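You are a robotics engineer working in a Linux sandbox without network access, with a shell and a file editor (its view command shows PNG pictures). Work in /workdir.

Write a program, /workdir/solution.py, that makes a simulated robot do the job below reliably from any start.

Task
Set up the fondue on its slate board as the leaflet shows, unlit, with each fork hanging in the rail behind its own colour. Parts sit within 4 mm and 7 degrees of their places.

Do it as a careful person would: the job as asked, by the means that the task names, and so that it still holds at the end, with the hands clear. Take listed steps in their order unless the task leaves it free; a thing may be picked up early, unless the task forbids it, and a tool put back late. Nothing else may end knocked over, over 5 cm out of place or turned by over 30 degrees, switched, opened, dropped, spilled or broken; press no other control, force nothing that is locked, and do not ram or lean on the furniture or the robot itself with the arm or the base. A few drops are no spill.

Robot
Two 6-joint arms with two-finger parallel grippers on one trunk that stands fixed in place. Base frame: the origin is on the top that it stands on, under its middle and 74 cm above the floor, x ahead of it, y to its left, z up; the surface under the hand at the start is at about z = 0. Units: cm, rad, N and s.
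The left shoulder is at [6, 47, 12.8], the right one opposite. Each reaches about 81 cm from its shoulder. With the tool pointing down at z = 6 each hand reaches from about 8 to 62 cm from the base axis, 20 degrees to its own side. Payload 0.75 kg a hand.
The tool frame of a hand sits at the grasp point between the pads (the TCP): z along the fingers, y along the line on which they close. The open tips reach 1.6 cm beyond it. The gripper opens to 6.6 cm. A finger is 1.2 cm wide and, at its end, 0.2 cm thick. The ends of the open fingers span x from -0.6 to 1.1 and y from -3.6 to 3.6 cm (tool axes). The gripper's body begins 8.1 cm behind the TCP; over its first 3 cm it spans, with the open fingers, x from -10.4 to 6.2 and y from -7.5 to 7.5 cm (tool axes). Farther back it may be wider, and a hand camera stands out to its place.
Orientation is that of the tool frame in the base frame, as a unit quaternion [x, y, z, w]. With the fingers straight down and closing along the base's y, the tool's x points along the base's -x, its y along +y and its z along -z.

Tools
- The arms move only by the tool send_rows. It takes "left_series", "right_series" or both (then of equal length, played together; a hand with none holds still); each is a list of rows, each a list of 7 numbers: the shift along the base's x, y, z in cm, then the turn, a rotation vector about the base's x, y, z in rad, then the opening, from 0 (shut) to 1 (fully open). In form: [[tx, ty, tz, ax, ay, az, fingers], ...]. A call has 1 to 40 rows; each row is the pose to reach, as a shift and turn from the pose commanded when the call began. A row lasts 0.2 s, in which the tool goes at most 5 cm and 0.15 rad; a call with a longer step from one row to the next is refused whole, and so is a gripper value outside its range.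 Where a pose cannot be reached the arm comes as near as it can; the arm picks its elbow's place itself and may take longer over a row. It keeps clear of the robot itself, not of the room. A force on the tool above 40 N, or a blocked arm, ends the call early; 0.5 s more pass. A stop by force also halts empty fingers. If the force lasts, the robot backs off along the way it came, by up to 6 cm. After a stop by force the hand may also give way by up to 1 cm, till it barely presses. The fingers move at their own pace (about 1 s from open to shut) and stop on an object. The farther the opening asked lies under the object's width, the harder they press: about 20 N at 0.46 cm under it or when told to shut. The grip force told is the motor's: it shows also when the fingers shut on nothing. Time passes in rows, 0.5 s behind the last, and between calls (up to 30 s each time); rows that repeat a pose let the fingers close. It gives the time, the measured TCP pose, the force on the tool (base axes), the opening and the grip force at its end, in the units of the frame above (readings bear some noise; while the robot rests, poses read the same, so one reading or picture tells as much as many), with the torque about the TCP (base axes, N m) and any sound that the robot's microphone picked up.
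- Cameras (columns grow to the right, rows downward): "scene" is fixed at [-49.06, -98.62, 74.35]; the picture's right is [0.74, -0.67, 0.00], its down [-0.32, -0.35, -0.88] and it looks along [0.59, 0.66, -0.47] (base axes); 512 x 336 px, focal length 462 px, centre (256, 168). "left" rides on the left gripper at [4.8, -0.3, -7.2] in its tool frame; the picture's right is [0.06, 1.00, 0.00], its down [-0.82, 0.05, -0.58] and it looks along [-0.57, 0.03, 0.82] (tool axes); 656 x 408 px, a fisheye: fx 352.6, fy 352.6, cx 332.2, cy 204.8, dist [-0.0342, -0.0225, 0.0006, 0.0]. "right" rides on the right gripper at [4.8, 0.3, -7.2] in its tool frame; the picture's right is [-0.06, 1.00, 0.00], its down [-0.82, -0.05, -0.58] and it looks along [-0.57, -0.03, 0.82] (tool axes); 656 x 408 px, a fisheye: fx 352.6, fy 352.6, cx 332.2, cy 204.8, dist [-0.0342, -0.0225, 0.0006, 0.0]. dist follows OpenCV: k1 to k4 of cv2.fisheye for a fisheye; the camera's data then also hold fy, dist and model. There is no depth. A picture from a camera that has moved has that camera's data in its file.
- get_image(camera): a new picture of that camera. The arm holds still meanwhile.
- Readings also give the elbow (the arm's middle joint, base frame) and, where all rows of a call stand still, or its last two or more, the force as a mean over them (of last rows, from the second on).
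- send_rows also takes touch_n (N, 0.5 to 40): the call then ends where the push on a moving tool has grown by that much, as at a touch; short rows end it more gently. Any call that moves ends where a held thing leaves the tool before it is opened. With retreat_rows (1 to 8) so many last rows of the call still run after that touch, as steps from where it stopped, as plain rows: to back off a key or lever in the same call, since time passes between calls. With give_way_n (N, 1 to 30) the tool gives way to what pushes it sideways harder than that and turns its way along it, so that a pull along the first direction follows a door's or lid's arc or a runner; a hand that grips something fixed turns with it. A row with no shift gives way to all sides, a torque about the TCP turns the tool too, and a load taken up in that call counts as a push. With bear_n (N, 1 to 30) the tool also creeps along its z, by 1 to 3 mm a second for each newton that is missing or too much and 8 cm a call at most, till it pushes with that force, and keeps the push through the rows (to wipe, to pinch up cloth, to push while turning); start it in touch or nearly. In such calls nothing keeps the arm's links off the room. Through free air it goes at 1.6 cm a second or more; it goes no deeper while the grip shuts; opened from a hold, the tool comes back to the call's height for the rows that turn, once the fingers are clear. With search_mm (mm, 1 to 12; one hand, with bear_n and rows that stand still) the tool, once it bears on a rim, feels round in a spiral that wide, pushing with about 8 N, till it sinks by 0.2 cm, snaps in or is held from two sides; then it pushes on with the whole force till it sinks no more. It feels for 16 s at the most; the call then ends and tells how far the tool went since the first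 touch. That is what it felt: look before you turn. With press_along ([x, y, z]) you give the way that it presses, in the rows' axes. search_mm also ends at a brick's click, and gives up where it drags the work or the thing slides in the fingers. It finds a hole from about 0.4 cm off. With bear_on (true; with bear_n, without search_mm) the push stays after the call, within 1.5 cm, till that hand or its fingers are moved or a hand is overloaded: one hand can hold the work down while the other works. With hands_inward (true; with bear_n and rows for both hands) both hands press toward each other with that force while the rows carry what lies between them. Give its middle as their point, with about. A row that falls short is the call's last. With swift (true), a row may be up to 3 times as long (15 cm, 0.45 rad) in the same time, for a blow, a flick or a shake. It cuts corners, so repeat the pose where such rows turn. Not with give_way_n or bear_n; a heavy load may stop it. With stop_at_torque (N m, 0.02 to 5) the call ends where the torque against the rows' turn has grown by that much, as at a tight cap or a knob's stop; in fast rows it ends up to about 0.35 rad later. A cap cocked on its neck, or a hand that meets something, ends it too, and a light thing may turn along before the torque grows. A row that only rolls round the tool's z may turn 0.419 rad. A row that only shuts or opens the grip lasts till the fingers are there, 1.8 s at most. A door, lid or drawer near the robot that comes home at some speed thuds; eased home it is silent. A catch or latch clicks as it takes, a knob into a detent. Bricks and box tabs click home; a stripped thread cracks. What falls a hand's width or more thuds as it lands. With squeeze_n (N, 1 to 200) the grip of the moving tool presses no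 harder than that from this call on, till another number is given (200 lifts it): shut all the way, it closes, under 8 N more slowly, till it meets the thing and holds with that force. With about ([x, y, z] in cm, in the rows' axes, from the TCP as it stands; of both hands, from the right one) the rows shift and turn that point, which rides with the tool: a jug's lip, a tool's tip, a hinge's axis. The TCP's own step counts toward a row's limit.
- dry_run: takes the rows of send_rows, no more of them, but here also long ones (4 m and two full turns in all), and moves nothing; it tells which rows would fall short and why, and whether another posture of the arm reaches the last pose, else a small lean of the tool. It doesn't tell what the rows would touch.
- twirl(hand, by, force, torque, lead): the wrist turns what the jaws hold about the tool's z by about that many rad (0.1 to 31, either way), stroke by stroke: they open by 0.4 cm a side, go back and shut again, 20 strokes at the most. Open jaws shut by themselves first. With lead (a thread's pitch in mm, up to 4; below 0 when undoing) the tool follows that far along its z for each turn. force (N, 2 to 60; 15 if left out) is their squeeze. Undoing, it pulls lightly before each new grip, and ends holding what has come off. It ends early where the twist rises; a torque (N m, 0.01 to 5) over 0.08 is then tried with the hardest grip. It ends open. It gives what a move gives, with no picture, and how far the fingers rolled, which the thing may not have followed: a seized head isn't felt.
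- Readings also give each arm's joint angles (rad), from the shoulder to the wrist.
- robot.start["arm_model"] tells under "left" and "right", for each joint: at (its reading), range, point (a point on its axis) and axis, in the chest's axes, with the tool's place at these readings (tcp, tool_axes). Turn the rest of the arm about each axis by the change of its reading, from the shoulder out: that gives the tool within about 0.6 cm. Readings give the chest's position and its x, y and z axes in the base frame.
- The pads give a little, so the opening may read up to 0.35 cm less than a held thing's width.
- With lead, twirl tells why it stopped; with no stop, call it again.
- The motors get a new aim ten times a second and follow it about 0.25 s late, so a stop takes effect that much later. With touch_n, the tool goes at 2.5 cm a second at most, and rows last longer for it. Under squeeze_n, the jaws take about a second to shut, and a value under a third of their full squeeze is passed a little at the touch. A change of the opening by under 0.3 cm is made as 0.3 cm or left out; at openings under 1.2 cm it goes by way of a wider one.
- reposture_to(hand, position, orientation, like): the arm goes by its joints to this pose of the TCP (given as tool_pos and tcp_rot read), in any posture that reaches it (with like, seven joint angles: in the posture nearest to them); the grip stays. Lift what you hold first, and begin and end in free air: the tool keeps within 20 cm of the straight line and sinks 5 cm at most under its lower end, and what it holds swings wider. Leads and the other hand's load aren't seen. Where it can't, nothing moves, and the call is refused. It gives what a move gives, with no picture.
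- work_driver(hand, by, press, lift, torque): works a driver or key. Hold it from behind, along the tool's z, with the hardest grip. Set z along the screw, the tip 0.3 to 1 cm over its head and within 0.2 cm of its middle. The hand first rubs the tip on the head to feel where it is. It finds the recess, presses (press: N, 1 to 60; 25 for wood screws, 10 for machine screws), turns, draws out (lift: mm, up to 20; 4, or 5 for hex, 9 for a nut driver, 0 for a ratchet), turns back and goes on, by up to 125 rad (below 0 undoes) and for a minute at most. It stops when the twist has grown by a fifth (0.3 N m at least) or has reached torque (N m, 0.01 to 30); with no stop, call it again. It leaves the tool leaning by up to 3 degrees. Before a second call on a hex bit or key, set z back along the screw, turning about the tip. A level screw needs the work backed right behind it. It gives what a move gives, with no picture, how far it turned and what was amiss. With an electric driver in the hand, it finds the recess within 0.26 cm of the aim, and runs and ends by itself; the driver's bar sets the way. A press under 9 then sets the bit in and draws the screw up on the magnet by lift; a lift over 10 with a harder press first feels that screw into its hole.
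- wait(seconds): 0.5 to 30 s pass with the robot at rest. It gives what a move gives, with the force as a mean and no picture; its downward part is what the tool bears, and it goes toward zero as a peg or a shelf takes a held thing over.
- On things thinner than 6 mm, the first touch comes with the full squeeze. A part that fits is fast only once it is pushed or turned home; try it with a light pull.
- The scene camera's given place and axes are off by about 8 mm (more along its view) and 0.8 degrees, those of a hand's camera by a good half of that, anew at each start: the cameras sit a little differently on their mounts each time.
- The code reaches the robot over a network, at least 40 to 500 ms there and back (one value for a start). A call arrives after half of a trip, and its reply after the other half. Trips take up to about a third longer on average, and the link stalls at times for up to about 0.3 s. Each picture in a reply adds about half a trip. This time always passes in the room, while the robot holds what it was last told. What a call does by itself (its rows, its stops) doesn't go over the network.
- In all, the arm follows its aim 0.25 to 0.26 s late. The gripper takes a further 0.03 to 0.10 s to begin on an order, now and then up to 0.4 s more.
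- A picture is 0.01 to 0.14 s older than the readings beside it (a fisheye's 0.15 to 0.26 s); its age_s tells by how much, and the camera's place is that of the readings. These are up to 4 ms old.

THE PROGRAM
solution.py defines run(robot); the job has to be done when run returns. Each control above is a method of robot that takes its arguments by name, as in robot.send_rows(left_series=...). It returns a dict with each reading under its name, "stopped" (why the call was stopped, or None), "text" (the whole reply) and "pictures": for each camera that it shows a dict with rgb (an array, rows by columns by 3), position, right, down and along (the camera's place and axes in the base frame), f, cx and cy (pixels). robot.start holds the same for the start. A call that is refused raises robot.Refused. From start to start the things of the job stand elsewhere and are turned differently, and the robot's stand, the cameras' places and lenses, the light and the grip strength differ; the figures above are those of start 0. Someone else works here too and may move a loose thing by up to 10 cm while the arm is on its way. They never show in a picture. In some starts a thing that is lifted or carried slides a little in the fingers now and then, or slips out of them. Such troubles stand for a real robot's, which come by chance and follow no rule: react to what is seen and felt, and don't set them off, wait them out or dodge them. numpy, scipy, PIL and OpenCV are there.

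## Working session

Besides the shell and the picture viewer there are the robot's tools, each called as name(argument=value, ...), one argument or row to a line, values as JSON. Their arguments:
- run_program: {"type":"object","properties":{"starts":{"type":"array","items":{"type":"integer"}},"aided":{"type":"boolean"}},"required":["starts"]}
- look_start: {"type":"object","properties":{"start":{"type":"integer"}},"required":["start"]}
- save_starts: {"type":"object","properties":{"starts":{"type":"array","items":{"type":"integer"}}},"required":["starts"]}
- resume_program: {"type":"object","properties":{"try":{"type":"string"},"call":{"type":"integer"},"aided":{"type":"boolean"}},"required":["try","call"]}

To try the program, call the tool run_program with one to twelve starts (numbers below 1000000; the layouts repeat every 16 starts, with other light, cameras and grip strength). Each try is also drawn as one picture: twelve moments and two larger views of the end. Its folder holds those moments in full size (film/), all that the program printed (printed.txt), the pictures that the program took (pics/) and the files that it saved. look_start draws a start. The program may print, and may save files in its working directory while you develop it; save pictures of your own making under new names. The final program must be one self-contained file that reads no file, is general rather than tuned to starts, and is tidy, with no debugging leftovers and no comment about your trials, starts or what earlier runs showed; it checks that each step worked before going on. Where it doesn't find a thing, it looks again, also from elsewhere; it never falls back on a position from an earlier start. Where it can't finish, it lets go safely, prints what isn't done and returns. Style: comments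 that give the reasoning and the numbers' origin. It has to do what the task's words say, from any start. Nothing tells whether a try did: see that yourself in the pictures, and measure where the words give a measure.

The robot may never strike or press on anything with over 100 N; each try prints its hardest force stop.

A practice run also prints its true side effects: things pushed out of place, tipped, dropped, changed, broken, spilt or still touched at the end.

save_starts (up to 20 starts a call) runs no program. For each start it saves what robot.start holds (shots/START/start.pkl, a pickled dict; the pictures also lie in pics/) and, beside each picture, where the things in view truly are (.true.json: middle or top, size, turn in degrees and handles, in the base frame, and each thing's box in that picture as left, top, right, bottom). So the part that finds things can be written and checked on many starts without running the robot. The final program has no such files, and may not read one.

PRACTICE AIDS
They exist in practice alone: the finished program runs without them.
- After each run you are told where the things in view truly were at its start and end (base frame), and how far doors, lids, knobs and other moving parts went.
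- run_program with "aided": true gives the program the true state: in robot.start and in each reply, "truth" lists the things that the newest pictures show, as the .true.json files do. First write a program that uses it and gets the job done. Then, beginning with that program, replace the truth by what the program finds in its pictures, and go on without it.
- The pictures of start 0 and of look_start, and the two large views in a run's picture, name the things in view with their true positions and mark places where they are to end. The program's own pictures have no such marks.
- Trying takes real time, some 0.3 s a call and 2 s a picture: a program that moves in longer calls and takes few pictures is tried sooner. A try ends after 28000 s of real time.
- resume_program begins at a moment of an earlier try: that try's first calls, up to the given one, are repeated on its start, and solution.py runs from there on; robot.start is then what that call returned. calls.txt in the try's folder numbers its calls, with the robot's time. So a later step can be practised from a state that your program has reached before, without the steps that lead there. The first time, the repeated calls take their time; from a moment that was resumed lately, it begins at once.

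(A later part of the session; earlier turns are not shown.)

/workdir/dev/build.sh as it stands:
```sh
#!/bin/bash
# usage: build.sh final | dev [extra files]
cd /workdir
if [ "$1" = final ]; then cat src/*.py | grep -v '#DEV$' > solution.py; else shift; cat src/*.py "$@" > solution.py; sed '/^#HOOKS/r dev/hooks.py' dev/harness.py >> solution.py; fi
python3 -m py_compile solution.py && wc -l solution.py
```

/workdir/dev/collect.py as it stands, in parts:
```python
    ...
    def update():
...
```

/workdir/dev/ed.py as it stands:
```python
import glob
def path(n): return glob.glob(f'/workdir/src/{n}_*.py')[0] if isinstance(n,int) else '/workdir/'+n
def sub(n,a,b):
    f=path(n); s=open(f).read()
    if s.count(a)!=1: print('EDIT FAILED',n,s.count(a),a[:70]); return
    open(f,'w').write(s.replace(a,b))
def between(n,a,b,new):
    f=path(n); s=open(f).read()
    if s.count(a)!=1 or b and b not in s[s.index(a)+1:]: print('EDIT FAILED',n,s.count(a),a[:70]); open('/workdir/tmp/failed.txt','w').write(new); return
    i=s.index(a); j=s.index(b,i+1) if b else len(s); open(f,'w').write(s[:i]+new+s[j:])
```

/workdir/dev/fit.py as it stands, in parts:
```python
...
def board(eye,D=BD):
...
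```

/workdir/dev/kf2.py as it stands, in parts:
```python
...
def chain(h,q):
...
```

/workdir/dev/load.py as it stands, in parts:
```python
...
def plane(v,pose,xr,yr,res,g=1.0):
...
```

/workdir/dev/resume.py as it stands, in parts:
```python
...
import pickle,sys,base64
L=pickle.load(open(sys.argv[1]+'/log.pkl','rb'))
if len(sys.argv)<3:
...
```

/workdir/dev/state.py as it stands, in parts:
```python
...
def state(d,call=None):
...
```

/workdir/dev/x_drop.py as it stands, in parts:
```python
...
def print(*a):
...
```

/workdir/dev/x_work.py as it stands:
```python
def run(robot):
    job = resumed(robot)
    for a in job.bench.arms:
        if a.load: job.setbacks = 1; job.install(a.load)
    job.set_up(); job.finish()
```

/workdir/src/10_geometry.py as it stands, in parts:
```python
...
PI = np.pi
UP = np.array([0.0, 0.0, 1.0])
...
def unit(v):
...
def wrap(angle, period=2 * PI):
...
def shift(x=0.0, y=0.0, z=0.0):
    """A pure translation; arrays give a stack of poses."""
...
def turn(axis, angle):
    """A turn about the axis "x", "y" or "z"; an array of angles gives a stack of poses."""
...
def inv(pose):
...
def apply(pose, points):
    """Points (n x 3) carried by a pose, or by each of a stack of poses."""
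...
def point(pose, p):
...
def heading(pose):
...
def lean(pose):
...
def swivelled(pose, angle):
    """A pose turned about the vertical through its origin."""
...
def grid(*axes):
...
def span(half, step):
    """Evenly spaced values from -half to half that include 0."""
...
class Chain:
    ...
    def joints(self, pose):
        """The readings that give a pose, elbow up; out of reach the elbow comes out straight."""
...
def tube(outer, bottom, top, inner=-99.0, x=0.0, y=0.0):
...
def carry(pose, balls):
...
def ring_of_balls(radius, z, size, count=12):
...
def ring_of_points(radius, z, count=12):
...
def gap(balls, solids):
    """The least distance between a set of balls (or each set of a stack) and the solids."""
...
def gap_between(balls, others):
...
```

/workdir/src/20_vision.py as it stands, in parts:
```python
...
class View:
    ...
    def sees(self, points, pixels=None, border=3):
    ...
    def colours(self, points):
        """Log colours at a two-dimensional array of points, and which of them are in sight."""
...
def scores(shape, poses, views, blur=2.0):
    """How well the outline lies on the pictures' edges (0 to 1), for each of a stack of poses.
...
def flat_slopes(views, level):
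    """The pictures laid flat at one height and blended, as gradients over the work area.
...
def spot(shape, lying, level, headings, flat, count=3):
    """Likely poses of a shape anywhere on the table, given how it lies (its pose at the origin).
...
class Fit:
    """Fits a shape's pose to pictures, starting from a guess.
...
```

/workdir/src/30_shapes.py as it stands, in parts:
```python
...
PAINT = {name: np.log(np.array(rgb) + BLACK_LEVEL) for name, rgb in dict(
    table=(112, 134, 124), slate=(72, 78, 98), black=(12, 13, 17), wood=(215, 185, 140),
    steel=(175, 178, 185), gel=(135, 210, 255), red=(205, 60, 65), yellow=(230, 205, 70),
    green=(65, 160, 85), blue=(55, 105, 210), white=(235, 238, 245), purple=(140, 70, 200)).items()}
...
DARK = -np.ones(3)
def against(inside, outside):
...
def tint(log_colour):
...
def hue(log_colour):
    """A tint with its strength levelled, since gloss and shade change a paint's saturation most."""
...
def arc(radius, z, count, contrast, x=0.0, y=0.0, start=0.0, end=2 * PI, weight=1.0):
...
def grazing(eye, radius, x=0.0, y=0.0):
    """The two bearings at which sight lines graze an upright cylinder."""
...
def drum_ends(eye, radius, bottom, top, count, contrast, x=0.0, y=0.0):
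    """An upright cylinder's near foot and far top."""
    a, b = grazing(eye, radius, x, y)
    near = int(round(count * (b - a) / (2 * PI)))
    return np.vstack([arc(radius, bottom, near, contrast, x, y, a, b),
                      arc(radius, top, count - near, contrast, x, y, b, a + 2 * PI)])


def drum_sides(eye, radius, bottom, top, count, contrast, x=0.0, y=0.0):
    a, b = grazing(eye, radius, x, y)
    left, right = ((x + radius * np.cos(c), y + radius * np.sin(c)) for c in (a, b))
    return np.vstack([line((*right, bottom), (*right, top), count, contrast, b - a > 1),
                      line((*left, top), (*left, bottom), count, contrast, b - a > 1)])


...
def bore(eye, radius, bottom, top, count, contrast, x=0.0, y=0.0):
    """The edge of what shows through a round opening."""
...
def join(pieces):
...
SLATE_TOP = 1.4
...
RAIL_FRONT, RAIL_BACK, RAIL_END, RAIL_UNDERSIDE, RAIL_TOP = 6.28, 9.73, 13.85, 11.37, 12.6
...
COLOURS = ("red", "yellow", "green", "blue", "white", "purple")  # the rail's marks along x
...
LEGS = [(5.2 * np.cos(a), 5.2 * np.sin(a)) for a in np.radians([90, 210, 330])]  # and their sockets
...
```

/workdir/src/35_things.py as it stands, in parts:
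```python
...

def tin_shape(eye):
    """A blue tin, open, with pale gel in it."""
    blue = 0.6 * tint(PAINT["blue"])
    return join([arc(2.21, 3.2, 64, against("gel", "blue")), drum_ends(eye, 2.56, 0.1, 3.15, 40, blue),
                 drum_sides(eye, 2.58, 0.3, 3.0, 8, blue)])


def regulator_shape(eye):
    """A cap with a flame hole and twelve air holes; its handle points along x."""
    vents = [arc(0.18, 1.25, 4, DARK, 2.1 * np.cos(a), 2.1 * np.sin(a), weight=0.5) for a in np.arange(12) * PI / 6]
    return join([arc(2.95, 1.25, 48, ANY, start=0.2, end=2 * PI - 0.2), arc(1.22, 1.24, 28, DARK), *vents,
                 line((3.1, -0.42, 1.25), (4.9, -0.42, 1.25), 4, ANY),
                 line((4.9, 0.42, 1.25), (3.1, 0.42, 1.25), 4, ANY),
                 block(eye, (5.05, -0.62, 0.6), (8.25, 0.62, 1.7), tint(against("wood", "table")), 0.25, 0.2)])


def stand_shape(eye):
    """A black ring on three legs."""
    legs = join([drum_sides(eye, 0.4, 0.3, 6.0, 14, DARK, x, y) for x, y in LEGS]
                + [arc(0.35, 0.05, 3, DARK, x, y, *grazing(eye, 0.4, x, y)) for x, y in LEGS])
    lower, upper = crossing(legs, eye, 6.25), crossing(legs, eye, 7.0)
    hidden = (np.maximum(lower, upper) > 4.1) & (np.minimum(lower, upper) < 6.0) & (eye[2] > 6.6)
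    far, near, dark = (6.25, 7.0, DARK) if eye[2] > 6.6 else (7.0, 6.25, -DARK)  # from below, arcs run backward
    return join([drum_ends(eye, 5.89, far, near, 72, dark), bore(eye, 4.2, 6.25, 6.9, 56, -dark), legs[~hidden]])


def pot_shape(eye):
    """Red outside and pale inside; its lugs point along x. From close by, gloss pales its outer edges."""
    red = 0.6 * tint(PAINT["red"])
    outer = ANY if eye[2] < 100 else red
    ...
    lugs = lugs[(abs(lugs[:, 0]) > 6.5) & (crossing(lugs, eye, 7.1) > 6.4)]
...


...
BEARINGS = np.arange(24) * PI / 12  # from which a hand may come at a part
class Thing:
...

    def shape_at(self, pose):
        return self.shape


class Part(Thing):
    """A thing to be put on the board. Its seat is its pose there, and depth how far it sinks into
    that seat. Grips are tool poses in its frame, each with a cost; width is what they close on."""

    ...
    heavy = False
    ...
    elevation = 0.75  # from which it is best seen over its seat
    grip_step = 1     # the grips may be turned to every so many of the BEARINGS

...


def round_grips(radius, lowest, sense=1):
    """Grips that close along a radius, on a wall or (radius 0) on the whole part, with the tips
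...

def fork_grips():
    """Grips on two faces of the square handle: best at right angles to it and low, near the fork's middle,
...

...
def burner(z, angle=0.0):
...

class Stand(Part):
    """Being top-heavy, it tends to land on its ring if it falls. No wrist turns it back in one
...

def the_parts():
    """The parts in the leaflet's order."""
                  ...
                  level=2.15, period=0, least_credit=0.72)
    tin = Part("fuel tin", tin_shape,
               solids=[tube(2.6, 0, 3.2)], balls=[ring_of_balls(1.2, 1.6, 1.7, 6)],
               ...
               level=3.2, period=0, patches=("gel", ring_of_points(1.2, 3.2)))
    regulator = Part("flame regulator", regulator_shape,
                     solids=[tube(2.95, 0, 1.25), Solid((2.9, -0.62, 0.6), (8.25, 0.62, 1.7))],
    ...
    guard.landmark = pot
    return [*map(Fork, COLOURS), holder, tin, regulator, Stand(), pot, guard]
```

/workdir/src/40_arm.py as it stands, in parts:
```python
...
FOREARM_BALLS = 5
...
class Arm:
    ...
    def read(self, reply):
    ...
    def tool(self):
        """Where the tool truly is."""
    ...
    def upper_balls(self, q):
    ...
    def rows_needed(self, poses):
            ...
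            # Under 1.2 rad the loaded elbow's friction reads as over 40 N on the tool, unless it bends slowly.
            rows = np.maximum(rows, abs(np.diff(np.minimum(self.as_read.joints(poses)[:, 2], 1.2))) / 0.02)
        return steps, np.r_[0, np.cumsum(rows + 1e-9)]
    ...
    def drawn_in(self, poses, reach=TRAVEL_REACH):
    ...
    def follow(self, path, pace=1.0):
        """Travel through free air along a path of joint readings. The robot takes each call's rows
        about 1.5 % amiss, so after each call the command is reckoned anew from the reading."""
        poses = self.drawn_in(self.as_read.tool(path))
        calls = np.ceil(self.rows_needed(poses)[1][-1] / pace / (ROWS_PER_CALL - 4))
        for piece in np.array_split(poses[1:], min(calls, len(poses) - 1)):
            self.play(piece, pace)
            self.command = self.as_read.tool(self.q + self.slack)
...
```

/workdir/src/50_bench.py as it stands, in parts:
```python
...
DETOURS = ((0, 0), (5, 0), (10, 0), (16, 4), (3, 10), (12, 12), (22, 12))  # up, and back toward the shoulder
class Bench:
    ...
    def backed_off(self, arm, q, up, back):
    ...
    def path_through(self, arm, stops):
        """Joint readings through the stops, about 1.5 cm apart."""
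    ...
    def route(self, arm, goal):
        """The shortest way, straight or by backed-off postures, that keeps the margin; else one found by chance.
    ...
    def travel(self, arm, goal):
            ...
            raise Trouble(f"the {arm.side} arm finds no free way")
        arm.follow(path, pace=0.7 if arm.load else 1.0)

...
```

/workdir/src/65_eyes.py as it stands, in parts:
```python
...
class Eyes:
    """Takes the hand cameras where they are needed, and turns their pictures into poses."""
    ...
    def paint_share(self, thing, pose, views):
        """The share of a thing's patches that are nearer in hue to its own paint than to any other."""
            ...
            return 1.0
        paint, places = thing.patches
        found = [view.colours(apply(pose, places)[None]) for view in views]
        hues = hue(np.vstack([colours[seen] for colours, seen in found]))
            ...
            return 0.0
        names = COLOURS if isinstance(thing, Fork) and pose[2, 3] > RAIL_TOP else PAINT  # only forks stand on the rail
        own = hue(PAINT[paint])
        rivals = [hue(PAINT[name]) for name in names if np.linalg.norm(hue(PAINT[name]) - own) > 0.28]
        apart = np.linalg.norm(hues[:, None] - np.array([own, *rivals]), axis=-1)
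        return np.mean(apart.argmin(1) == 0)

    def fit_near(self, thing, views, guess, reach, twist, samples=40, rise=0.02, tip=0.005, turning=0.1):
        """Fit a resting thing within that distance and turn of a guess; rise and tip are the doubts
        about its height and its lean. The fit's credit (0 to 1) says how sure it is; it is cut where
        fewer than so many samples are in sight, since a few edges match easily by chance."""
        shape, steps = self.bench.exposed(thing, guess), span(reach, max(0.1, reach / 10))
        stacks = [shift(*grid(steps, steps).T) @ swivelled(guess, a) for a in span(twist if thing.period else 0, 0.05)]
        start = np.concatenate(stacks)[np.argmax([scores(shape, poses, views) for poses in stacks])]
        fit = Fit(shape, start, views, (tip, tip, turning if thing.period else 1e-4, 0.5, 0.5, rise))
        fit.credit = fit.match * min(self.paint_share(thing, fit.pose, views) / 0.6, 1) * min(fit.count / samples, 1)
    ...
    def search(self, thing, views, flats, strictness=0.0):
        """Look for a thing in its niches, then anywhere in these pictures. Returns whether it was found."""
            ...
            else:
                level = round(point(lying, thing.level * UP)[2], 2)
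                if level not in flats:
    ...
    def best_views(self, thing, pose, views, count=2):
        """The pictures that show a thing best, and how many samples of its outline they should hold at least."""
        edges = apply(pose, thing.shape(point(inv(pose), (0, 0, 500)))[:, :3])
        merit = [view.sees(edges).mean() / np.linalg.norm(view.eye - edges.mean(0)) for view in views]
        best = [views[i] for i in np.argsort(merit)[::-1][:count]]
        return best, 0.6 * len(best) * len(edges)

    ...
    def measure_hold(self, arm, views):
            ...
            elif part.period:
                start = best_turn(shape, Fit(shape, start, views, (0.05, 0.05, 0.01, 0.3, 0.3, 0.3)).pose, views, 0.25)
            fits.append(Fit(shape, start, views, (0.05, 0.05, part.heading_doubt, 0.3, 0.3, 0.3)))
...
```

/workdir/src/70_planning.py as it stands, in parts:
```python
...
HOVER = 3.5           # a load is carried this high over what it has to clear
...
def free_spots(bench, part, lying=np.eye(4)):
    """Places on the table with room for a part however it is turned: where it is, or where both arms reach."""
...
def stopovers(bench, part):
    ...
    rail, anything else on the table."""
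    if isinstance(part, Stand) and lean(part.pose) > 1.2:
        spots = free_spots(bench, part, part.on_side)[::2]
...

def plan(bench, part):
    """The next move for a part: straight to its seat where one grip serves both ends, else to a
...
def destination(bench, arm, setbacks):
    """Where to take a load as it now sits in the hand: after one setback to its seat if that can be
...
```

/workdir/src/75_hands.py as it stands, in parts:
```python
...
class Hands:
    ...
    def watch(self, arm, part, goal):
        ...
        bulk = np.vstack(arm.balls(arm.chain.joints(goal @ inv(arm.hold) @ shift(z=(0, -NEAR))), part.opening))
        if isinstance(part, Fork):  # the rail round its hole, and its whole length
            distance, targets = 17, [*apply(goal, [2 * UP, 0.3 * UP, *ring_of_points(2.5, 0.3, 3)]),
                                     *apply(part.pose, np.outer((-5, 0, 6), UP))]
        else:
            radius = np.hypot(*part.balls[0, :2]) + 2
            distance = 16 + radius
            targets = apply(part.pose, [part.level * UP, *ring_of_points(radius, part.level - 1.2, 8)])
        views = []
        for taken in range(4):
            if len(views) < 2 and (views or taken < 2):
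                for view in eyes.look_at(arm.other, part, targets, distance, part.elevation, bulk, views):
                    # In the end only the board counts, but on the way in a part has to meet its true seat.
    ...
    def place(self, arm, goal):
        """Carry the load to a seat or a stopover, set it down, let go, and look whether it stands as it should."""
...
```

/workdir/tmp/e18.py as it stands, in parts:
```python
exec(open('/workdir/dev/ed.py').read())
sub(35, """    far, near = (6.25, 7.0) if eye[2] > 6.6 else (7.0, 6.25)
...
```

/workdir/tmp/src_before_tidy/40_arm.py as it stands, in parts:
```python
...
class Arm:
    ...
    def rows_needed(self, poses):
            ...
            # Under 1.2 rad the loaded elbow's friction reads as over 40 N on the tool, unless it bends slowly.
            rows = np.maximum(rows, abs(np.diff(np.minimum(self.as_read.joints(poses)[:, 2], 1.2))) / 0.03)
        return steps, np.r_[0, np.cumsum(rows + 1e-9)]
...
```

View /workdir/tmp/a.png

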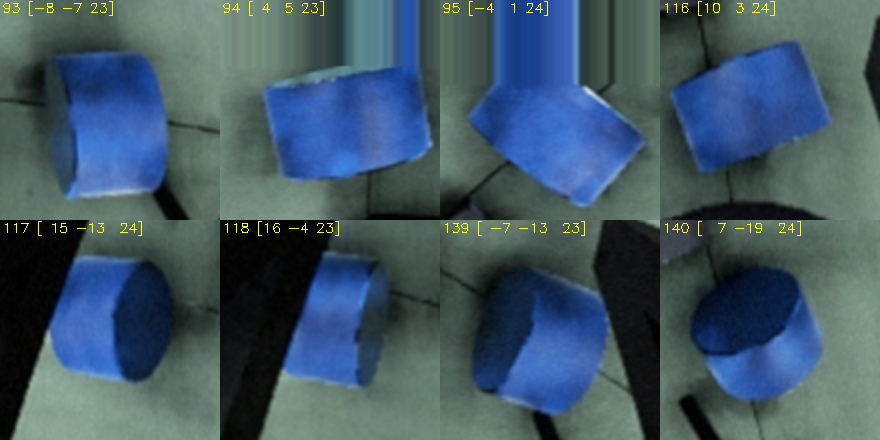

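```bash
cd /workdir && python3 - <<'E'
exec(open('/workdir/dev/ed.py').read())
between(30,'''    """An upright cylinder's near foot and far top."""''','def drum_sides','''    """An upright cylinder's ends: the far edge of one that faces the eye, else the near edge.
    Seen from below, an arc runs backward, which swaps its inside and outside."""
    a, b = grazing(eye, radius, x, y)
    near, pieces = int(round(count * (b - a) / (2 * PI))), []
    for z, faces in ((bottom, eye[2] < bottom), (top, eye[2] > top)):
        samples, start, end = (count - near, b, a + 2 * PI) if faces else (near, a, b)
        pieces.append(arc(radius, z, samples, np.sign(eye[2] - z) * contrast, x, y, start, end))
    return np.vstack(pieces)


''')
between(35,'''    far, near, dark = (6.25''','def pot_shape','''    opening = bore(eye, 4.2, 6.25, 6.9, 56, -DARK * np.sign(eye[2] - 6.6))
    return join([drum_ends(eye, 5.89, 6.25, 7.0, 72, DARK), opening, legs[~hidden]])


''')
between(35,'def tin_shape(eye):','def regulator_shape','''def tin_body_shape(eye):
    blue = 0.6 * tint(PAINT["blue"])
    return join([drum_ends(eye, 2.56, 0.1, 3.15, 40, blue), drum_sides(eye, 2.58, 0.3, 3.0, 8, blue)])


def tin_shape(eye):
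    """A blue tin, open, with pale gel in it."""
    return join([arc(2.21, 3.2, 64, against("gel", "blue"), weight=eye[2] > 4), tin_body_shape(eye)])


''')
sub(35,'''    def shape_at(self, pose):
        return self.shape

''','''    def shape_at(self, pose):
        return self.shape

    def patches_from(self, eye):
        return self.patches

''')
sub(35,'''    grip_step = 1     # the''','''    on_side = None    # how it lies half way through being righted, as no wrist turns it over in one move
    grip_step = 1     # the''')
sub(35,'''def fork_grips():''','''def two_way_grips(radius, lowest, overturned, lowest_overturned):
    """The same, and those for a part that lies upside down."""
    (above, costs), (below, _) = round_grips(radius, lowest), round_grips(radius, lowest_overturned, -1)
    return np.vstack([above, inv(overturned) @ below]), np.tile(costs, 2)


def fork_grips():''')
between(35,'class Stand(Part):','def the_parts','''class Tin(Part):
    """If it falls, it may land on its side or on its top."""

    on_side = shift(z=2.56) @ turn("x", PI / 2) @ shift(z=-1.6)

    def __init__(self):
        overturned = shift(z=3.2) @ turn("y", PI)
        super().__init__("fuel tin", tin_shape, solids=[tube(2.6, 0, 3.2)], balls=[ring_of_balls(1.2, 1.6, 1.7, 6)],
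                         seat=burner(1.8), depth=1.8, grips=two_way_grips(0, 2.1, overturned, 1.3),
                         width=5.1, opening=6.6, level=3.2, period=0, patches=("gel", ring_of_points(1.2, 3.2)))
        self.headings = np.arange(0, PI, 0.08)
        self.lyings += [shift(z=z) @ turn("z", a) @ self.on_side for z in (0, SLATE_TOP) for a in (0, PI)]
        self.lyings.append(overturned)

    def shape_at(self, pose):
        """Unless it faces up, the gel is too much in the shade to show an edge."""
        return self.shape if lean(pose) < 1 else tin_body_shape

    def patches_from(self, eye):
        """Its ends differ only in colour, and that shows only from 10 degrees off their plane."""
        facing = unit(eye - 1.6 * UP)[2]
        if abs(facing) < 0.24:
            return None
        return self.patches if facing > 0 else ("blue", ring_of_points(1.2, 0.0))


class Stand(Part):
    """Being top-heavy, it tends to land on its ring if it falls. On its side it lies on the ring and two feet."""

    on_side = shift(z=3.65) @ turn("x", 1.25)

    def __init__(self):
        overturned = shift(z=7.0) @ turn("y", PI)
        super().__init__("pot stand", stand_shape,
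                         solids=[tube(5.9, 6.25, 7.0, 4.2), *(tube(0.4, 0, 6.3, x=x, y=y) for x, y in LEGS)],
                         balls=[ring_of_balls(5.05, 6.6, 0.9, 16),
                                [(x, y, z, 0.5) for x, y in LEGS for z in (0.5, 2.5, 4.5)]],
                         seat=burner(SLATE_TOP), depth=1.1, grips=two_way_grips(5.05, 5.6, overturned, 0.1),
                         width=1.7, opening=3.8, level=6.8, period=2 * PI / 3)
        self.lyings.append(overturned)


''')
between(35,'''    tin = Part("fuel tin"''','''    regulator = Part(''','')
sub(35,'holder, tin, regulator, Stand()','holder, Tin(), regulator, Stand()')

between(65,'''        paint, places = thing.patches
''','    def fit_near','''        names = COLOURS if isinstance(thing, Fork) and pose[2, 3] > RAIL_TOP else PAINT  # only forks stand on the rail
        votes = []
        for view in views:
            patches = thing.patches_from(point(inv(pose), view.eye))
            if patches:
                own, (colours, seen) = hue(PAINT[patches[0]]), view.colours(apply(pose, patches[1])[None])
                rivals = [hue(PAINT[name]) for name in names if np.linalg.norm(hue(PAINT[name]) - own) > 0.2]
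                votes += list(np.linalg.norm(hue(colours[seen])[:, None] - [own, *rivals], axis=-1).argmin(1) == 0)
        return np.mean(votes) if votes else 0.0

''')
sub(65,'''        stacks = [shift(*grid(steps, steps).T) @ swivelled(guess, a) for a in span(twist if thing.period else 0, 0.05)]
''','''        if not thing.period and abs(guess[2, 2]) > 0.5:  # a round thing that stands has no heading
            twist, turning = 0.0, 1e-4
        stacks = [shift(*grid(steps, steps).T) @ swivelled(guess, a) for a in span(twist, 0.05)]
''')
sub(65,'(tip, tip, turning if thing.period else 1e-4, 0.5, 0.5, rise)','(tip, tip, turning, 0.5, 0.5, rise)')
between(70,'''    if isinstance(part, Stand) and lean''','def plan(','''    if isinstance(part, Fork):
        holes = [bench.board.pose @ niche for niche in part.niches]
        return [pose for pose in holes if gap(carry(pose, part.balls[-3:]), bench.solids([part])) > 1]
    poses = list(free_spots(bench, part))
    if part.on_side is not None and lean(part.pose) > 1.2:
        spots = free_spots(bench, part, part.on_side)[::2]
        poses += [spot @ turn("z", a) @ part.on_side for spot in spots for a in BEARINGS[::2]]
    return poses


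''')
E
dev/build.sh dev; cat > tmp/t_tin.py <<'E'
__name__='x'
exec(open('/workdir/dev/state.py').read())
print({(a,b):round(float(np.linalg.norm(hue(PAINT[a])-hue(PAINT[b]))),2) for a,b in itertools.combinations(PAINT,2) if np.linalg.norm(hue(PAINT[a])-hue(PAINT[b]))<0.4})
R,b,T=state('runs/028_start39',765); e=Eyes(b); t=T['fuel tin']; t.handled=True; p0=t.pose; res={}
shown=lambda w,t,f,v,quiet=0: res.update(f=f)
for idx in ([93,94,95],[116,117,118],[139,140,141],range(96,108),range(93,116)):
    t.pose,t.lost,t.fallen=p0,True,True; views=[R.view(i) for i in idx]; t0=time.time()
    ok=e.search(t,views,{},0.18); f=res['f']
    print(ok,f'{time.time()-t0:.0f}s',round(f.credit,2),round(f.match,2),f.count,point(f.pose,(0,0,1.6)).round(2),f.pose[:3,2].round(2),'paint',e.paint_share(t,f.pose,f.views),'flipped',e.paint_share(t,f.pose@shift(z=3.2)@turn('y',PI),f.views))
t0=time.time(); m=plan(b,t); print(m.cost,m.arm.side,180-np.degrees(lean(m.grip)),m.goal[:3,3],lean(m.goal),time.time()-t0)
E
OMP_NUM_THREADS=1 python3 tmp/t_tin.py
```

```text
2248 solution.py
{('slate', 'black'): 0.09, ('slate', 'steel'): 0.37, ('slate', 'gel'): 0.36, ('slate', 'blue'): 0.32, ('black', 'steel'): 0.28, ('black', 'white'): 0.32, ('wood', 'yellow'): 0.27, ('steel', 'white'): 0.04, ('gel', 'blue'): 0.23}Traceback (most recent call last):
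  File "/workdir/tmp/t_tin.py", line 8, in <module>
    ok=e.search(t,views,{},0.18); f=res['f']
  File "<string>", line 1566, in search
  File "<string>", line 420, in spot
    return umr_maximum(a, axis, None, out, keepdims, initial, where)
ValueError: zero-size array to reduction operation maximum which has no identity
```

```bash
cd /workdir && python3 - <<'E'
exec(open('/workdir/dev/ed.py').read())
sub(65,'- own) > 0.2]','- own) > 0.28]')
sub(65,'level = round(point(lying, thing.level * UP)[2], 2)','level = round(thing.level_at(lying), 2)')
sub(35,'''    def patches_from(self, eye):
        return self.patches
''','''    def level_at(self, pose):
        return point(pose, self.level * UP)[2]

    def patches_from(self, eye):
        return self.patches
''')
sub(35,'''    def patches_from(self, eye):
        """Its ends''','''    def level_at(self, pose):
        return max(pose[2, 3], super().level_at(pose))

    def patches_from(self, eye):
        """Its ends''')
E
dev/build.sh dev; OMP_NUM_THREADS=1 python3 tmp/t_tin.py | tail -6; cat > tmp/t_tin2.py <<'E'
__name__='x'
exec(open('/workdir/dev/state.py').read())
def col(v,P,pts):
    c,s=v.colours(apply(P,pts)[None]); return np.median(c[s],0) if s.sum()>2 else None
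def row(v,P):
    eye=point(inv(P),v.eye); a=np.arctan2(eye[1],eye[0])+span(0.8,0.2)
    face=col(v,P,ring_of_points(1.2,3.2 if eye[2]>1.6 else 0)); wall=col(v,P,np.c_[2.56*np.cos(a),2.56*np.sin(a),1.6+0*a])
    if face is None or wall is None: return None
    g=lambda c:(c[1]-c[0])/(c[2]-c[0])
    return f'{unit(eye-1.6*UP)[2]:.2f}:{g(face):.2f}/{g(wall):.2f}/{face[2]-face[1]:.2f}'
R,b,T=state('runs/028_start39',765); e=Eyes(b); t=T['fuel tin']; t.handled=True; shown=lambda *a,**k:0
e.search(t,[R.view(i) for i in (93,139,140)],{},0.0)
print(t.pose[:3,2],*sorted(filter(None,[row(R.view(i),t.pose) for i in list(range(93,119))+[139,140,141]])))
out=[]
for d in sorted(glob.glob('runs/02[178]*')):
    R,b,T=state(d); f=[f for f in R.L['fits'] if f['name']=='fuel tin'][0]
    out.append(row(R.view(f['views'][0]),f['pose']))
print(*out)
E
OMP_NUM_THREADS=1 python3 tmp/t_tin2.py
```

```text
2254 solution.py
False 4s 0.36 0.36 90 [27.58 25.22  1.6 ] [-0.  0. -1.] paint 1.0 flipped 0.8333333333333334
True 4s 0.85 0.85 95 [27.81 24.83  2.57] [-0.18  0.98  0.  ] paint 1.0 flipped 1.0
True 4s 0.82 0.82 102 [27.62 24.83  2.55] [-0.16  0.99 -0.  ] paint 1.0 flipped 1.0
True 7s 0.75 0.75 112 [27.63 24.79  2.56] [-0.22  0.98 -0.  ] paint 1.0 flipped 1.0
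False 7s 0.36 0.36 90 [27.58 25.22  1.6 ] [-0.  0. -1.] paint 1.0 flipped 0.9583333333333334
1.188316696855519 left 11.999999999999972 [35.78  5.88  1.8 ] 0.0 0.2812976837158203
[-0.17  0.99 -0.  ] -0.22:0.62/0.46/0.20 -0.24:0.59/0.50/0.23 -0.30:0.54/0.50/0.36 -0.36:0.55/0.42/0.39 -0.42:0.54/0.48/0.40 -0.51:0.52/0.50/0.52 -0.62:0.52/0.50/0.58 -0.64:0.53/0.52/0.61 -0.70:0.45/0.44/0.58 -0.70:0.51/0.46/0.59 -0.78:0.44/0.43/0.57 0.06:0.49/0.48/0.48 0.07:0.49/0.43/0.34 0.09:0.54/0.52/0.33 0.17:0.79/0.46/0.08 0.18:0.83/0.48/0.08 0.32:0.88/0.46/0.05 0.40:0.81/0.53/0.12 0.44:0.80/0.50/0.11 0.54:0.78/0.48/0.16
0.87:0.82/0.49/0.11 0.98:0.81/0.48/0.09 0.98:0.82/0.73/0.08 0.91:0.79/0.50/0.11 0.97:0.81/0.53/0.13 0.94:0.80/0.58/0.10 0.93:0.79/0.54/0.12 0.97:0.84/0.43/0.09 0.98:0.79/0.59/0.13 0.90:0.80/0.49/0.10 0.99:0.78/0.44/0.12 0.94:0.83/0.54/0.09 0.88:0.82/0.53/0.09 0.89:0.80/0.49/0.11 0.90:0.79/0.52/0.13 0.87:0.80/0.52/0.12 0.98:0.84/0.51/0.07 0.98:0.81/0.50/0.10 0.98:0.81/0.49/0.11 0.89:0.78/0.50/0.12 0.98:0.78/0.59/0.14 0.94:0.82/0.47/0.09 0.98:0.83/0.55/0.10 0.94:0.80/0.47/0.11 0.89:0.79/0.53/0.12 0.98:0.79/0.61/0.14
```

```bash
cd /workdir && OMP_NUM_THREADS=1 python3 dev/t_survey.py "028_start[34][2-5]*" > tmp/before.txt; python3 - <<'E'
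exec(open('/workdir/dev/ed.py').read())
sub(30,'gel=(135, 210, 255)','gel=(135, 225, 255)')
sub(35,'if abs(facing) < 0.24:','if abs(facing) < 0.28:')
sub(35,'from 10 degrees off','from 12 degrees off')
between(65,'''        merit = [view.sees(edges)''','''        return best, 0.6''','''
        def merit(view):
            telling = not thing.patches or thing.patches_from(point(inv(pose), view.eye))
            return view.sees(edges).mean() * (1.0 if telling else 0.5) / np.linalg.norm(view.eye - edges.mean(0))

        best = sorted(views, key=merit, reverse=True)[:count]
''')
E
dev/build.sh dev; OMP_NUM_THREADS=1 python3 tmp/t_tin.py | cut -c1-330; cat tmp/before.txt; OMP_NUM_THREADS=1 python3 dev/t_survey.py "028_start[34][2-5]*"
```

```text
2258 solution.py
{('slate', 'black'): 0.09, ('slate', 'steel'): 0.37, ('slate', 'blue'): 0.32, ('black', 'steel'): 0.28, ('black', 'white'): 0.32, ('wood', 'yellow'): 0.27, ('steel', 'white'): 0.04, ('gel', 'blue'): 0.31}
False 5s 0.36 0.36 90 [27.58 25.22  1.6 ] [-0.  0. -1.] paint 0.9583333333333334 flipped 0.041666666666666664
True 4s 0.85 0.85 95 [27.81 24.83  2.57] [-0.18  0.98  0.  ] paint 1.0 flipped 0.0
True 5s 0.82 0.82 102 [27.62 24.83  2.55] [-0.16  0.99 -0.  ] paint 1.0 flipped 0.0
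True 6s 0.85 0.85 93 [27.64 24.85  2.56] [-0.24  0.97 -0.  ] paint 0.875 flipped 0.0
True 6s 0.84 0.84 112 [27.66 24.87  2.56] [-0.2   0.98 -0.  ] paint 0.8333333333333334 flipped 0.16666666666666666
7.9845081962495055 left 126.0 [22.2   4.39  2.56] 1.5707963267948966 6.768092632293701
028_start32 13s fo64 le85 re61 ye77 gr79 bl89 wh89 pu82 bu92 fu98 fl89 po97 fo76 sp98
028_start33 13s fo73 le95 re80 ye79 gr89 bl92 wh95 pu82 bu97 fu99 fl92 po97 fo91 sp99
028_start34 14s fo67 le97 re81 ye86 gr86 bl91 wh96 pu88 bu94 fu99 fl96 po98 fo86 sp95
028_start35 13s fo70 le90 re83 ye79 gr78 bl94 wh97 pu93 bu95 fu100 fl88 po92 fo84 sp98
028_start45 15s fo76 le100 re83 ye91 gr89 bl83 wh97 pu91 bu94 fu98 fl92 po95 fo83 sp100
028_start32 15s fo64 le85 re61 ye77 gr79 bl89 wh89 pu82 bu92 fu98 fl89 po97 fo76 sp98
028_start33 14s fo73 le95 re80 ye79 gr89 bl92 wh95 pu82 bu97 fu99 fl92 po97 fo91 sp99
028_start34 14s fo67 le97 re81 ye86 gr86 bl91 wh96 pu88 bu94 fu99 fl96 po98 fo86 sp95
028_start35 13s fo70 le90 re83 ye79 gr78 bl94 wh97 pu93 bu95 fu100 fl88 po92 fo84 sp98
028_start45 13s fo76 le100 re83 ye91 gr89 bl83 wh97 pu91 bu94 fu98 fl92 po95 fo83 sp100
```

```bash
cd /workdir && cat > tmp/t_tin3.py <<'E'
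__name__='x'
exec(open('/workdir/dev/state.py').read())
R,b,T=state('runs/028_start39',765); e=Eyes(b); t=T['fuel tin']; t.handled=True
views=[R.view(i) for i in (93,94,95)]
for ly in t.lyings[1:3]:
    for g in spot(t.shape,ly,2.56,t.headings,flat_slopes(views,2.56),3):
        near,s=e.best_views(t,g,views); f=e.fit_near(t,near,g,0.4,0.05,s)
        print(point(g,(0,0,1.6)).round(1),g[:2,2].round(2),[v.index for v in near],e.paint_share(t,g,near),'->',point(f.pose,(0,0,1.6)).round(1),f.pose[:2,2].round(2),round(f.match,2),[unit(point(inv(f.pose),v.eye)-1.6*UP)[2].round(2) for v in views])
low=[]
for d in sorted(glob.glob('runs/02[178]*')):
    R,b,T=state(d); e=Eyes(b)
    for f in R.L['fits']:
        if f['name'] in('blue fork','fuel tin') and f['what'][:4] in ('conf','sear') and f['match']>.5:
            vs=[R.view(i) for i in f['views']]
            for v,c in zip(vs,f['cams']): v.place(c)
            p=e.paint_share(T[f['name']],f['pose'],vs)
            if p<0.99: low.append((d[5:],f['name'],f['what'][:4],round(p,2)))
print(low)
E
OMP_NUM_THREADS=1 python3 tmp/t_tin3.py | sed 's/np.float64//g'
```

```text
[27.8 24.8  2.6] [ 0.24 -0.97] [94, 93] 0.0 -> [27.7 24.9  2.6] [ 0.19 -0.98] 0.71 [(0.22), (-0.17), (-0.09)]
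[ 57.  -11.2   2.6] [ 0.66 -0.75] [95, 93] 0.08333333333333333 -> [ 56.9 -11.    2.6] [ 0.66 -0.75] 0.27 [(-0.88), (-0.89), (-0.91)]
[ 60.2 -10.5   2.6] [0.02 1.  ] [95, 93] 0.0 -> [ 61.6 -10.3   2.6] [-0.01  1.  ] 0.2 [(0.5), (0.73), (0.63)]
[27.8 24.8  2.6] [-0.16  0.99] [94, 93] 0.0 -> [27.7 24.8  2.6] [-0.19  0.98] 0.69 [(-0.21), (0.17), (0.1)]
[ 57.  -11.2   2.6] [-0.6  0.8] [95, 93] 0.0 -> [ 56.9 -11.1   2.6] [-0.62  0.78] 0.22 [(0.87), (0.89), (0.9)]
[ 57.2 -11.5   2.6] [-0.72  0.7 ] [95, 93] 0.0 -> [ 57.  -11.1   2.6] [-0.69  0.72] 0.3 [(0.89), (0.88), (0.91)]
[('027_start31', 'blue fork', 'sear', (0.83)), ('028_start36', 'blue fork', 'sear', (0.83))]
```

```bash
cd /workdir && python3 dev/resume.py runs/028_start39 765 && dev/build.sh dev tmp/resume.py dev/x_work.py && sed -n 762,768p runs/028_start39/calls.txt | cut -c1-100
```

```text
2277 solution.py
762 1195.5 s send_rows
763 1197.1 s send_rows
764 1198.2 s send_rows
765 1201.1 s send_rows
766 1204.0 s send_rows
767 1205.1 s send_rows
768 1205.5 s get_image
```

resume_program(
  try="028_start39",
  call=765,
  aided=true,
)

```text
start 39: the program ran to its end; ended at 1816 s after 372 calls; force stops 0; side effects: none; picture: runs/029_start39/film.png
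truly, at the start (base frame, cm): fondue board middle [37.5, 6.2, 6.3], turned -90.0 degrees; burner holder middle [13.9, 8.8, 1.1], turned -151.0 degrees; fuel tin middle [21.9, 18.2, 1.6], turned 137.0 degrees; flame regulator middle [14.6, -3.1, 0.9], turned 172.0 degrees; pot stand middle [30.2, 34.2, 3.5], turned -176.0 degrees; fondue pot middle [48.5, 40.4, 3.6], turned -62.0 degrees; splash guard middle [27.5, 53.8, 1.1], turned -74.0 degrees; fondue fork middle [29.9, -26.0, 1.8], turned -97.0 degrees; fondue fork middle [31.5, -13.5, 1.8], turned -97.0 degrees; fondue fork middle [28.9, -34.4, 1.8], turned -97.0 degrees; fondue fork middle [31.0, -17.7, 1.8], turned -97.0 degrees; fondue fork middle [29.4, -30.2, 1.8], turned -97.0 degrees; fondue fork middle [30.4, -21.9, 1.8], turned -97.0 degrees; fork rest middle [31.5, -24.1, 0.8], turned -97.0 degrees; leaflet middle [54.1, -32.9, 13.3], turned -88.0 degrees
truly, at the end (base frame, cm): fondue board middle [37.5, 6.2, 6.3], turned -90.0 degrees; burner holder middle [35.3, 6.1, 2.5], turned -31.0 degrees; fuel tin middle [35.3, 6.2, 3.4], turned 7.0 degrees; flame regulator middle [32.6, 6.1, 5.0], turned -180.0 degrees; pot stand middle [35.3, 6.2, 4.9], turned 30.0 degrees; fondue pot middle [35.2, 6.1, 11.3], turned -90.0 degrees; splash guard middle [35.2, 6.1, 15.2], turned -28.0 degrees; fondue fork middle [45.8, 16.2, 11.3], turned -90.0 degrees; fondue fork middle [45.8, 12.2, 11.3], turned -90.0 degrees; fondue fork middle [45.9, 8.2, 11.3], turned -90.0 degrees; fondue fork middle [45.9, 4.2, 11.3], turned -89.0 degrees; fondue fork middle [46.0, 0.3, 11.3], turned -89.0 degrees; fondue fork middle [46.0, -3.7, 11.3], turned -89.0 degrees; leaflet middle [54.1, -32.9, 13.3], turned -88.0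 degrees; fork rest middle [31.5, -24.1, 0.8], turned -97.0 degrees
Setback: the fondue pot has been moved.
The fondue is set up.
```

```bash
cd /workdir && grep -v "view \| lower \|at grip\|lifted" runs/029_start39/notes.txt | sed -E 's/, / /g; s/([[ -])0\./\1./g' | cut -c1-130 | sed -n '1,/MOVE flame/p'; grep -A5 "MOVE fondue pot" runs/029_start39/notes.txt | grep -v "view " | head -5 | cut -c1-130
```

```text
[9 v2 1217s]   search fuel tin#0 90 .36 .36 turn [-2.36 2.06 .01] nose [-3.52 7.44 -2.67]
[46 v14 1275s] MOVE fuel tin left 7.981 tilt 126.0 .0 [1.517 -15.774 2.56]
[52 v15 1305s]   confirm#2 56 .77 .77 turn [-.0 -.0 -.05] nose [-.06 -.09 -.04]
[56 v16 1310s]   confirm#3 56 .86 .86 turn [-.0 -.0 .01] nose [-.06 .04 -.03]
[61 v16 1317s]   closed 4.94 [.004 .007 .002] [-.072 -.077 .017]
[81 v16 1348s]   placed [-.0 .0 -.0 -.1 -.11 -.03] TRUE [3.1 -15.0 2.5] -67
[92 v19 1372s] MOVE fuel tin right 3.051 tilt 48.0 .0 [.0 -2.2 1.8]
[98 v20 1391s]   confirm#5 50 .98 .98 turn [-.0 -.0 -.01] nose [-.06 -.08 -.03]
[103 v21 1396s]   confirm#6 53 1.0 1.0 turn [-.0 -.0 .01] nose [-.02 -.01 -.01]
[108 v21 1404s]   closed 4.88 [.001 -.001 .006] [-.072 -.039 .175]
[122 v23 1436s]   hold#7 194 .89  turn [.01 -.03 -.0] nose [.1 .04 -.14]
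[136 v23 1452s]   lowered .053 .053 TRUE [-.0 -2.2 3.4] 97
[146 v25 1463s]     free .911 [-.0 -.0 .0 .03 -.05 .03] home .922 2
[146 v25 1463s]   inspect#8 192 .92  turn [.0 .0 .0] nose [.08 .02 -.05]
[146 v25 1463s]   placed [-.0 -.0 .0 .01 -.03 .0] TRUE [-.0 -2.2 3.4] 97
[146 v25 1463s] MOVE flame regulator left 1.357 tilt 12.0 .0 [.0 -2.2 4.1]
[244 v37 1620s] MOVE fondue pot left 1.175 tilt 6.0 0.0 [0.0, -2.2, 7.7]
[251 v38 1634s]   confirm#17 85 0.8 0.8 turn [0.0, -0.01, 0.1] nose [-0.01, 0.07, 0.16]
[257 v39 1641s]   confirm#18 83 0.9 0.9 turn [-0.0, 0.0, 0.1] nose [-0.04, -0.04, 0.07]
[257 v39 1641s] TROUBLE the fondue pot has been moved
--
```

```bash
cd /workdir && cat > tmp/t_head.py <<'E'
__name__='x'
exec(open('/workdir/dev/state.py').read())
import pickle
for name,per in (('fondue pot',PI),('pot stand',2*PI/3),('flame regulator',2*PI)):
    out=[]
    for d in sorted(glob.glob('runs/02[178]*')):
        L=pickle.load(open(d+'/log.pkl','rb')); F=[f for f in L['fits'] if f['name']==name]
        c=[f for f in F if f['what']=='confirm'][:2]
        if len(c)==2 and min(f['match'] for f in c)>0.5: out.append(f"{np.degrees(wrap(heading(F[0]['pose'])-heading(c[1]['pose']),per)):.0f}")
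    print(name,*out)
R,b,T=state('runs/028_start39'); F=R.L['fits']; i=[i for i,f in enumerate(F) if f['name']=='fondue pot'][0]; f=F[i]
print(i,f['match'],np.degrees(heading(f['pose'])),f['views']); views=[R.view(k) for k in f['views']]
print(*[f"{np.degrees(heading(f['pose']@turn('z',a))):.0f}:{scores(pot_shape,(f['pose']@turn('z',a))[None],views)[0]:.3f}" for a in span(0.5,0.05)])
E
OMP_NUM_THREADS=1 python3 tmp/t_head.py; python3 dev/fits.py runs/028_start39 4 | tail -2
```

```text
fondue pot -1 1 -2 -0 12 -0 -4 -1 -2 -3 -2 3 -6 -3 -0 -2 0 -2 -0 6 -6 2 3 -2 -3
pot stand -0 -0 0 0 -0 0 0 -0 -0 -0 0 -0 0 -0 -0 0 0 -0 -0 -0 -0 0 0 -0 0
flame regulator 0 0 -1 -0 1 -0 0 -1 -1 -1 1 -0 -1 -1 -2 -0 0 1 0 -1 -1 -1 -1 1 1
4 0.9057071960297767 117.6077323815342 [19, 17]
89:0.584 92:0.574 95:0.578 98:0.590 100:0.595 103:0.599 106:0.616 109:0.633 112:0.653 115:0.694 118:0.725 120:0.696 123:0.647 126:0.636 129:0.631 132:0.627 135:0.624 138:0.615 141:0.610 143:0.609 146:0.606
```

```bash
cd /workdir && cat > tmp/t_head2.py <<'E'
__name__='x'
exec(open('/workdir/dev/state.py').read())
res=collections.defaultdict(list)
for d in sorted(glob.glob('runs/02[178]*')):
    R,b,T=state(d); e=Eyes(b); t=T['fondue pot']; F=[f for f in R.L['fits'] if f['name']==t.name]
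    for k,f in enumerate([f for f in F if f['what']=='confirm' and f['match']>.5][:2]):
        for n,p in f['poses'].items(): T[n].pose=p
        v=R.view(f['views'][0]); g=shift(*f['before'][:3,3])@turn('z',heading(F[0]['pose']))
        for tw,tu in ((0.1,0.1),(0,0.1),(0,0.05)):
            r=e.fit_near(t,[v],g,1.0,tw,rise=0.05,turning=tu); res[k,tw,tu].append(f"{np.degrees(wrap(heading(r.pose)-heading(g))):.0f}")
for k in sorted(res): print(k,*res[k])
E
OMP_NUM_THREADS=1 python3 tmp/t_head2.py; python3 - <<'E'
import re,glob
out=[]
for d in sorted(glob.glob('/workdir/runs/02[1789]*')):
    s=open(d+'/notes.txt').read()
    if 'MOVE fondue pot' not in s: continue
    s=s[s.rindex('MOVE fondue pot'):]; s=s[:s.index('MOVE splash')]
    h=re.findall(r'hold#\d+ \d+ (\S+) +turn \[\S+ \S+ (\S+)\]',s); p=re.findall(r'placed \[\S+ \S+ (\S+),',s)
    out.append(f"{h[0][1]}>{p[-1]}")
print(*out)
E
```

```text
(0, 0, 0.05) 1 -0 0 0 0 0 -2 1 1 0 1 -2 1 0 0 1 -0 1 0 0 0 -2 -2 0 0
(0, 0, 0.1) 1 -0 0 0 0 0 -2 1 1 0 1 -2 1 0 0 1 -0 1 0 0 0 -2 -2 0 0
(0, 0.1, 0.1) 1 -1 0 -3 3 0 -2 1 1 0 1 -2 3 0 -6 1 -0 1 0 3 3 -2 -2 3 -6
(1, 0, 0.05) 1 -1 2 -0 0 0 -2 1 2 0 2 -3 1 0 -0 2 -0 2 1 -0 0 1 -3 0 0
(1, 0, 0.1) 1 -1 2 -0 0 0 -2 1 2 0 2 -3 1 0 -0 2 -0 2 1 -0 0 1 -3 0 -0
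(1, 0.1, 0.1) 2 -1 2 -0 -3 0 -2 1 2 3 2 -3 6 3 3 2 -0 2 1 3 -3 -2 -3 -6 3
-0.07>0.01 0.07>-0.02 -0.1>-0.02 0.06>0.01 -0.02>0.01 -0.01>0.01 0.05>-0.0 -0.04>0.01 -0.05>-0.01 0.04>0.01 -0.12>0.0 0.03>0.01 -0.01>-0.01 -0.17>0.01 -0.0>-0.0 -0.05>0.01 0.06>-0.01 -0.04>-0.02 -0.05>-0.01 -0.09>-0.02 -0.15>-0.01 -0.04>0.05 0.02>0.03 -0.12>-0.04 -0.01>-0.02 -0.01>-0.0
```

```bash
cd /workdir && python3 - <<'E'
exec(open('/workdir/dev/ed.py').read())
between(65,'''        stacks = [shift(*grid(steps, steps).T) @ swivelled''','''        fit = Fit(shape, start, views, (tip''','''        stacks = {a: shift(*grid(steps, steps).T) @ swivelled(guess, a) for a in span(twist, 0.05)}
        # A turn has to pay for itself, or it would be chosen by chance when only a round edge is in sight.
        ratings = [scores(shape, poses, views) - 0.3 * abs(a) for a, poses in stacks.items()]
        start = np.vstack(list(stacks.values()))[np.argmax(ratings)]
''')
sub(65,'.pose, views, 0.25)','.pose, views, 0.4)')
E
dev/build.sh dev; OMP_NUM_THREADS=1 python3 tmp/t_head2.py | grep "0.1, 0.1"; cat > tmp/t_route.py <<'E'
__name__='x'
exec(open('/workdir/dev/state.py').read())
np.set_printoptions(precision=2,suppress=True,linewidth=200)
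R,b,T=state('runs/028_start34',976); a=b.arms[0]; p=a.load
g=destination(b,a,0); goal=a.chain.joints(shift(z=p.depth+HOVER)@g@inv(a.hold)); print(a.q,goal,p.pose[:3,3],g[:3,3])
ends = [[b.backed_off(a, q, *d) for d in DETOURS] for q in (a.q, goal)]
for i,j in ((2,2),(3,3),(6,6)):
    path=b.path_through(a,(a.q,ends[0][i],ends[1][j],goal)); balls=a.balls(path); upper=a.upper_balls(path)
    print(i,j,gap(balls,b.solids([p]))[::5].round(1),gap_between(balls[...,FOREARM_BALLS:,:],upper)[::5].round(1))
print(b.route(a,goal) is None)
E
OMP_NUM_THREADS=1 python3 tmp/t_route.py; grep "MOVE pot stand" runs/028_start34/notes.txt
```

```text
2260 solution.py
(0, 0.1, 0.1) 1 -0 0 0 0 0 -2 1 1 0 1 -2 1 0 0 1 -0 1 0 0 0 -2 -2 0 0
(1, 0.1, 0.1) 1 -1 2 -0 0 0 -2 1 2 0 2 -3 1 0 -0 2 -0 2 1 -0 0 1 -3 0 -0
[ 1.51 -0.08  2.18 -0.62  1.09  1.87] [ 0.99  0.85  0.64 -0.12  1.13  0.25] [18.36 23.25  3.38] [48.43 -3.16  1.4 ]
2 2 [ 3.4  8.8 10.7  9.6  9.2  5.8  3.3  0.2  1.9  0.2  0.7  1.   0.4  2.4] [18.8 18.5 19.2 22.4 24.2 25.4 25.9 26.4 26.9 27.3 27.6 27.8 27.9 28. ]
3 3 [ 3.4  9.  12.7 13.8 12.6 11.8 11.   6.9  3.5  2.4  2.9  1.9  0.5  0.2  1.1] [18.8 17.8 17.3 16.7 20.3 22.7 24.2 25.6 26.4 26.9 27.3 27.6 27.8 27.9 28. ]
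6 6 [ 3.4  8.7 13.1 13.8 15.9 18.5 17.2 15.7 14.8 14.7 12.9 10.7  9.4  8.6  7.8  3.3  0.3  1.5] [18.8 17.3 16.2 14.1 12.6 13.6 16.7 19.9 22.5 24.2 25.6 26.3 26.7 27.  27.2 27.6 27.9 28. ]
True
[957 v117 1177s] MOVE pot stand left 2.903 tilt 30.0 0.0 [0.0, -2.2, 1.4]
[1000 v122 1245s] MOVE pot stand right 2.967 tilt 42.0 0.0 [0.0, -2.2, 1.4]
```

```bash
cd /workdir && cat > tmp/stop.py <<'E'
__name__='x'
exec(open('/workdir/dev/state.py').read())
R,b,T=state('runs/028_start41'); C=R.L['calls']; arm=b.arms[0]
np.set_printoptions(precision=3,suppress=True,linewidth=160)
for i in range(965,971):
    n,kw,r=C[i]; print(i,len(kw.get('left_series',[])),r['left_tool_pos'],r['left_wrist_force'],r['left_joint angles'],r['stopped'] and 'STOP')
print(np.array(C[968][1]['left_series'])[:6,:6]); print(np.array(C[969][1]['left_series'])[:8,:6]); print(sorted(R.L['checkpoints'])[-4:])
E
OMP_NUM_THREADS=1 python3 tmp/stop.py
```

```text
965 4 [67.59, 27.39, 6.62] [-2.5, 0.4, -8.6] [0.314, 0.737, 0.0, 1.1, -0.031, 0.716, -0.073] None
966 6 [67.75, 27.33, 7.53] [4.4, -1.8, -11.7] [0.314, 0.735, 0.0, 1.066, -0.026, 0.752, -0.082] None
967 5 [67.92, 27.4, 9.77] [10.2, -2.6, -10.8] [0.314, 0.71, 0.0, 1.042, -0.033, 0.785, -0.079] None
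968 16 [66.4, 27.96, 8.98] [3.9, -1.8, -0.7] [0.314, 0.703, 0.0, 1.052, -0.033, 0.869, -0.099] STOP
969 5 [66.36, 27.98, 9.46] [-1.3, -0.4, -9.9] [0.314, 0.703, 0.0, 1.031, -0.035, 0.897, -0.103] None
970 16 [51.08, 22.62, 31.84] [-6.7, 6.1, -11.6] [0.667, 0.283, 0.0, 1.011, -0.456, 1.431, 0.639] None
[[-0.219 -0.006 -0.593  0.009  0.014 -0.007]
 [-0.657 -0.018 -1.779  0.026  0.043 -0.022]
 [-1.454  0.254  0.546  0.028  0.046 -0.021]
 [-2.382  0.585  3.136  0.028  0.045 -0.018]
 [-3.434  0.955  5.673  0.028  0.045 -0.016]
 [-4.606  1.363  8.15   0.027  0.045 -0.013]]
[[ 0.006  0.001  0.257 -0.001 -0.002  0.   ]
 [ 0.018  0.002  0.77  -0.002 -0.007  0.001]
 [ 0.035  0.004  1.503 -0.004 -0.013  0.001]
 [ 0.047  0.005  2.016 -0.005 -0.017  0.002]
 [ 0.053  0.006  2.272 -0.006 -0.019  0.002]]
[892, 948, 970, 1006]
```

```bash
cd /workdir && python3 - <<'E'
exec(open('/workdir/dev/ed.py').read())
sub(40,'''        poses = self.drawn_in(self.as_read.tool(path))
''','''        poses = self.drawn_in(self.as_read.tool(path))
        if self.load and self.load.heavy:  # the lead that bears its weight stays on, or it would dip at the start
            self.command = self.as_read.tool(self.q + self.slack)
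''')
sub(40,'[:, 2], 1.2))) / 0.02)','[:, 2], 1.2))) / 0.03)')
sub(50,'''        arm.follow(path, pace=0.7 if arm.load else 1.0)''','''        arm.follow(path, pace=1.0 if not arm.load else 0.5 if arm.load.heavy else 0.7)''')
E
python3 dev/resume.py runs/028_start41 948 && dev/build.sh dev tmp/resume.py dev/x_work.py
```

```text
2281 solution.py
```

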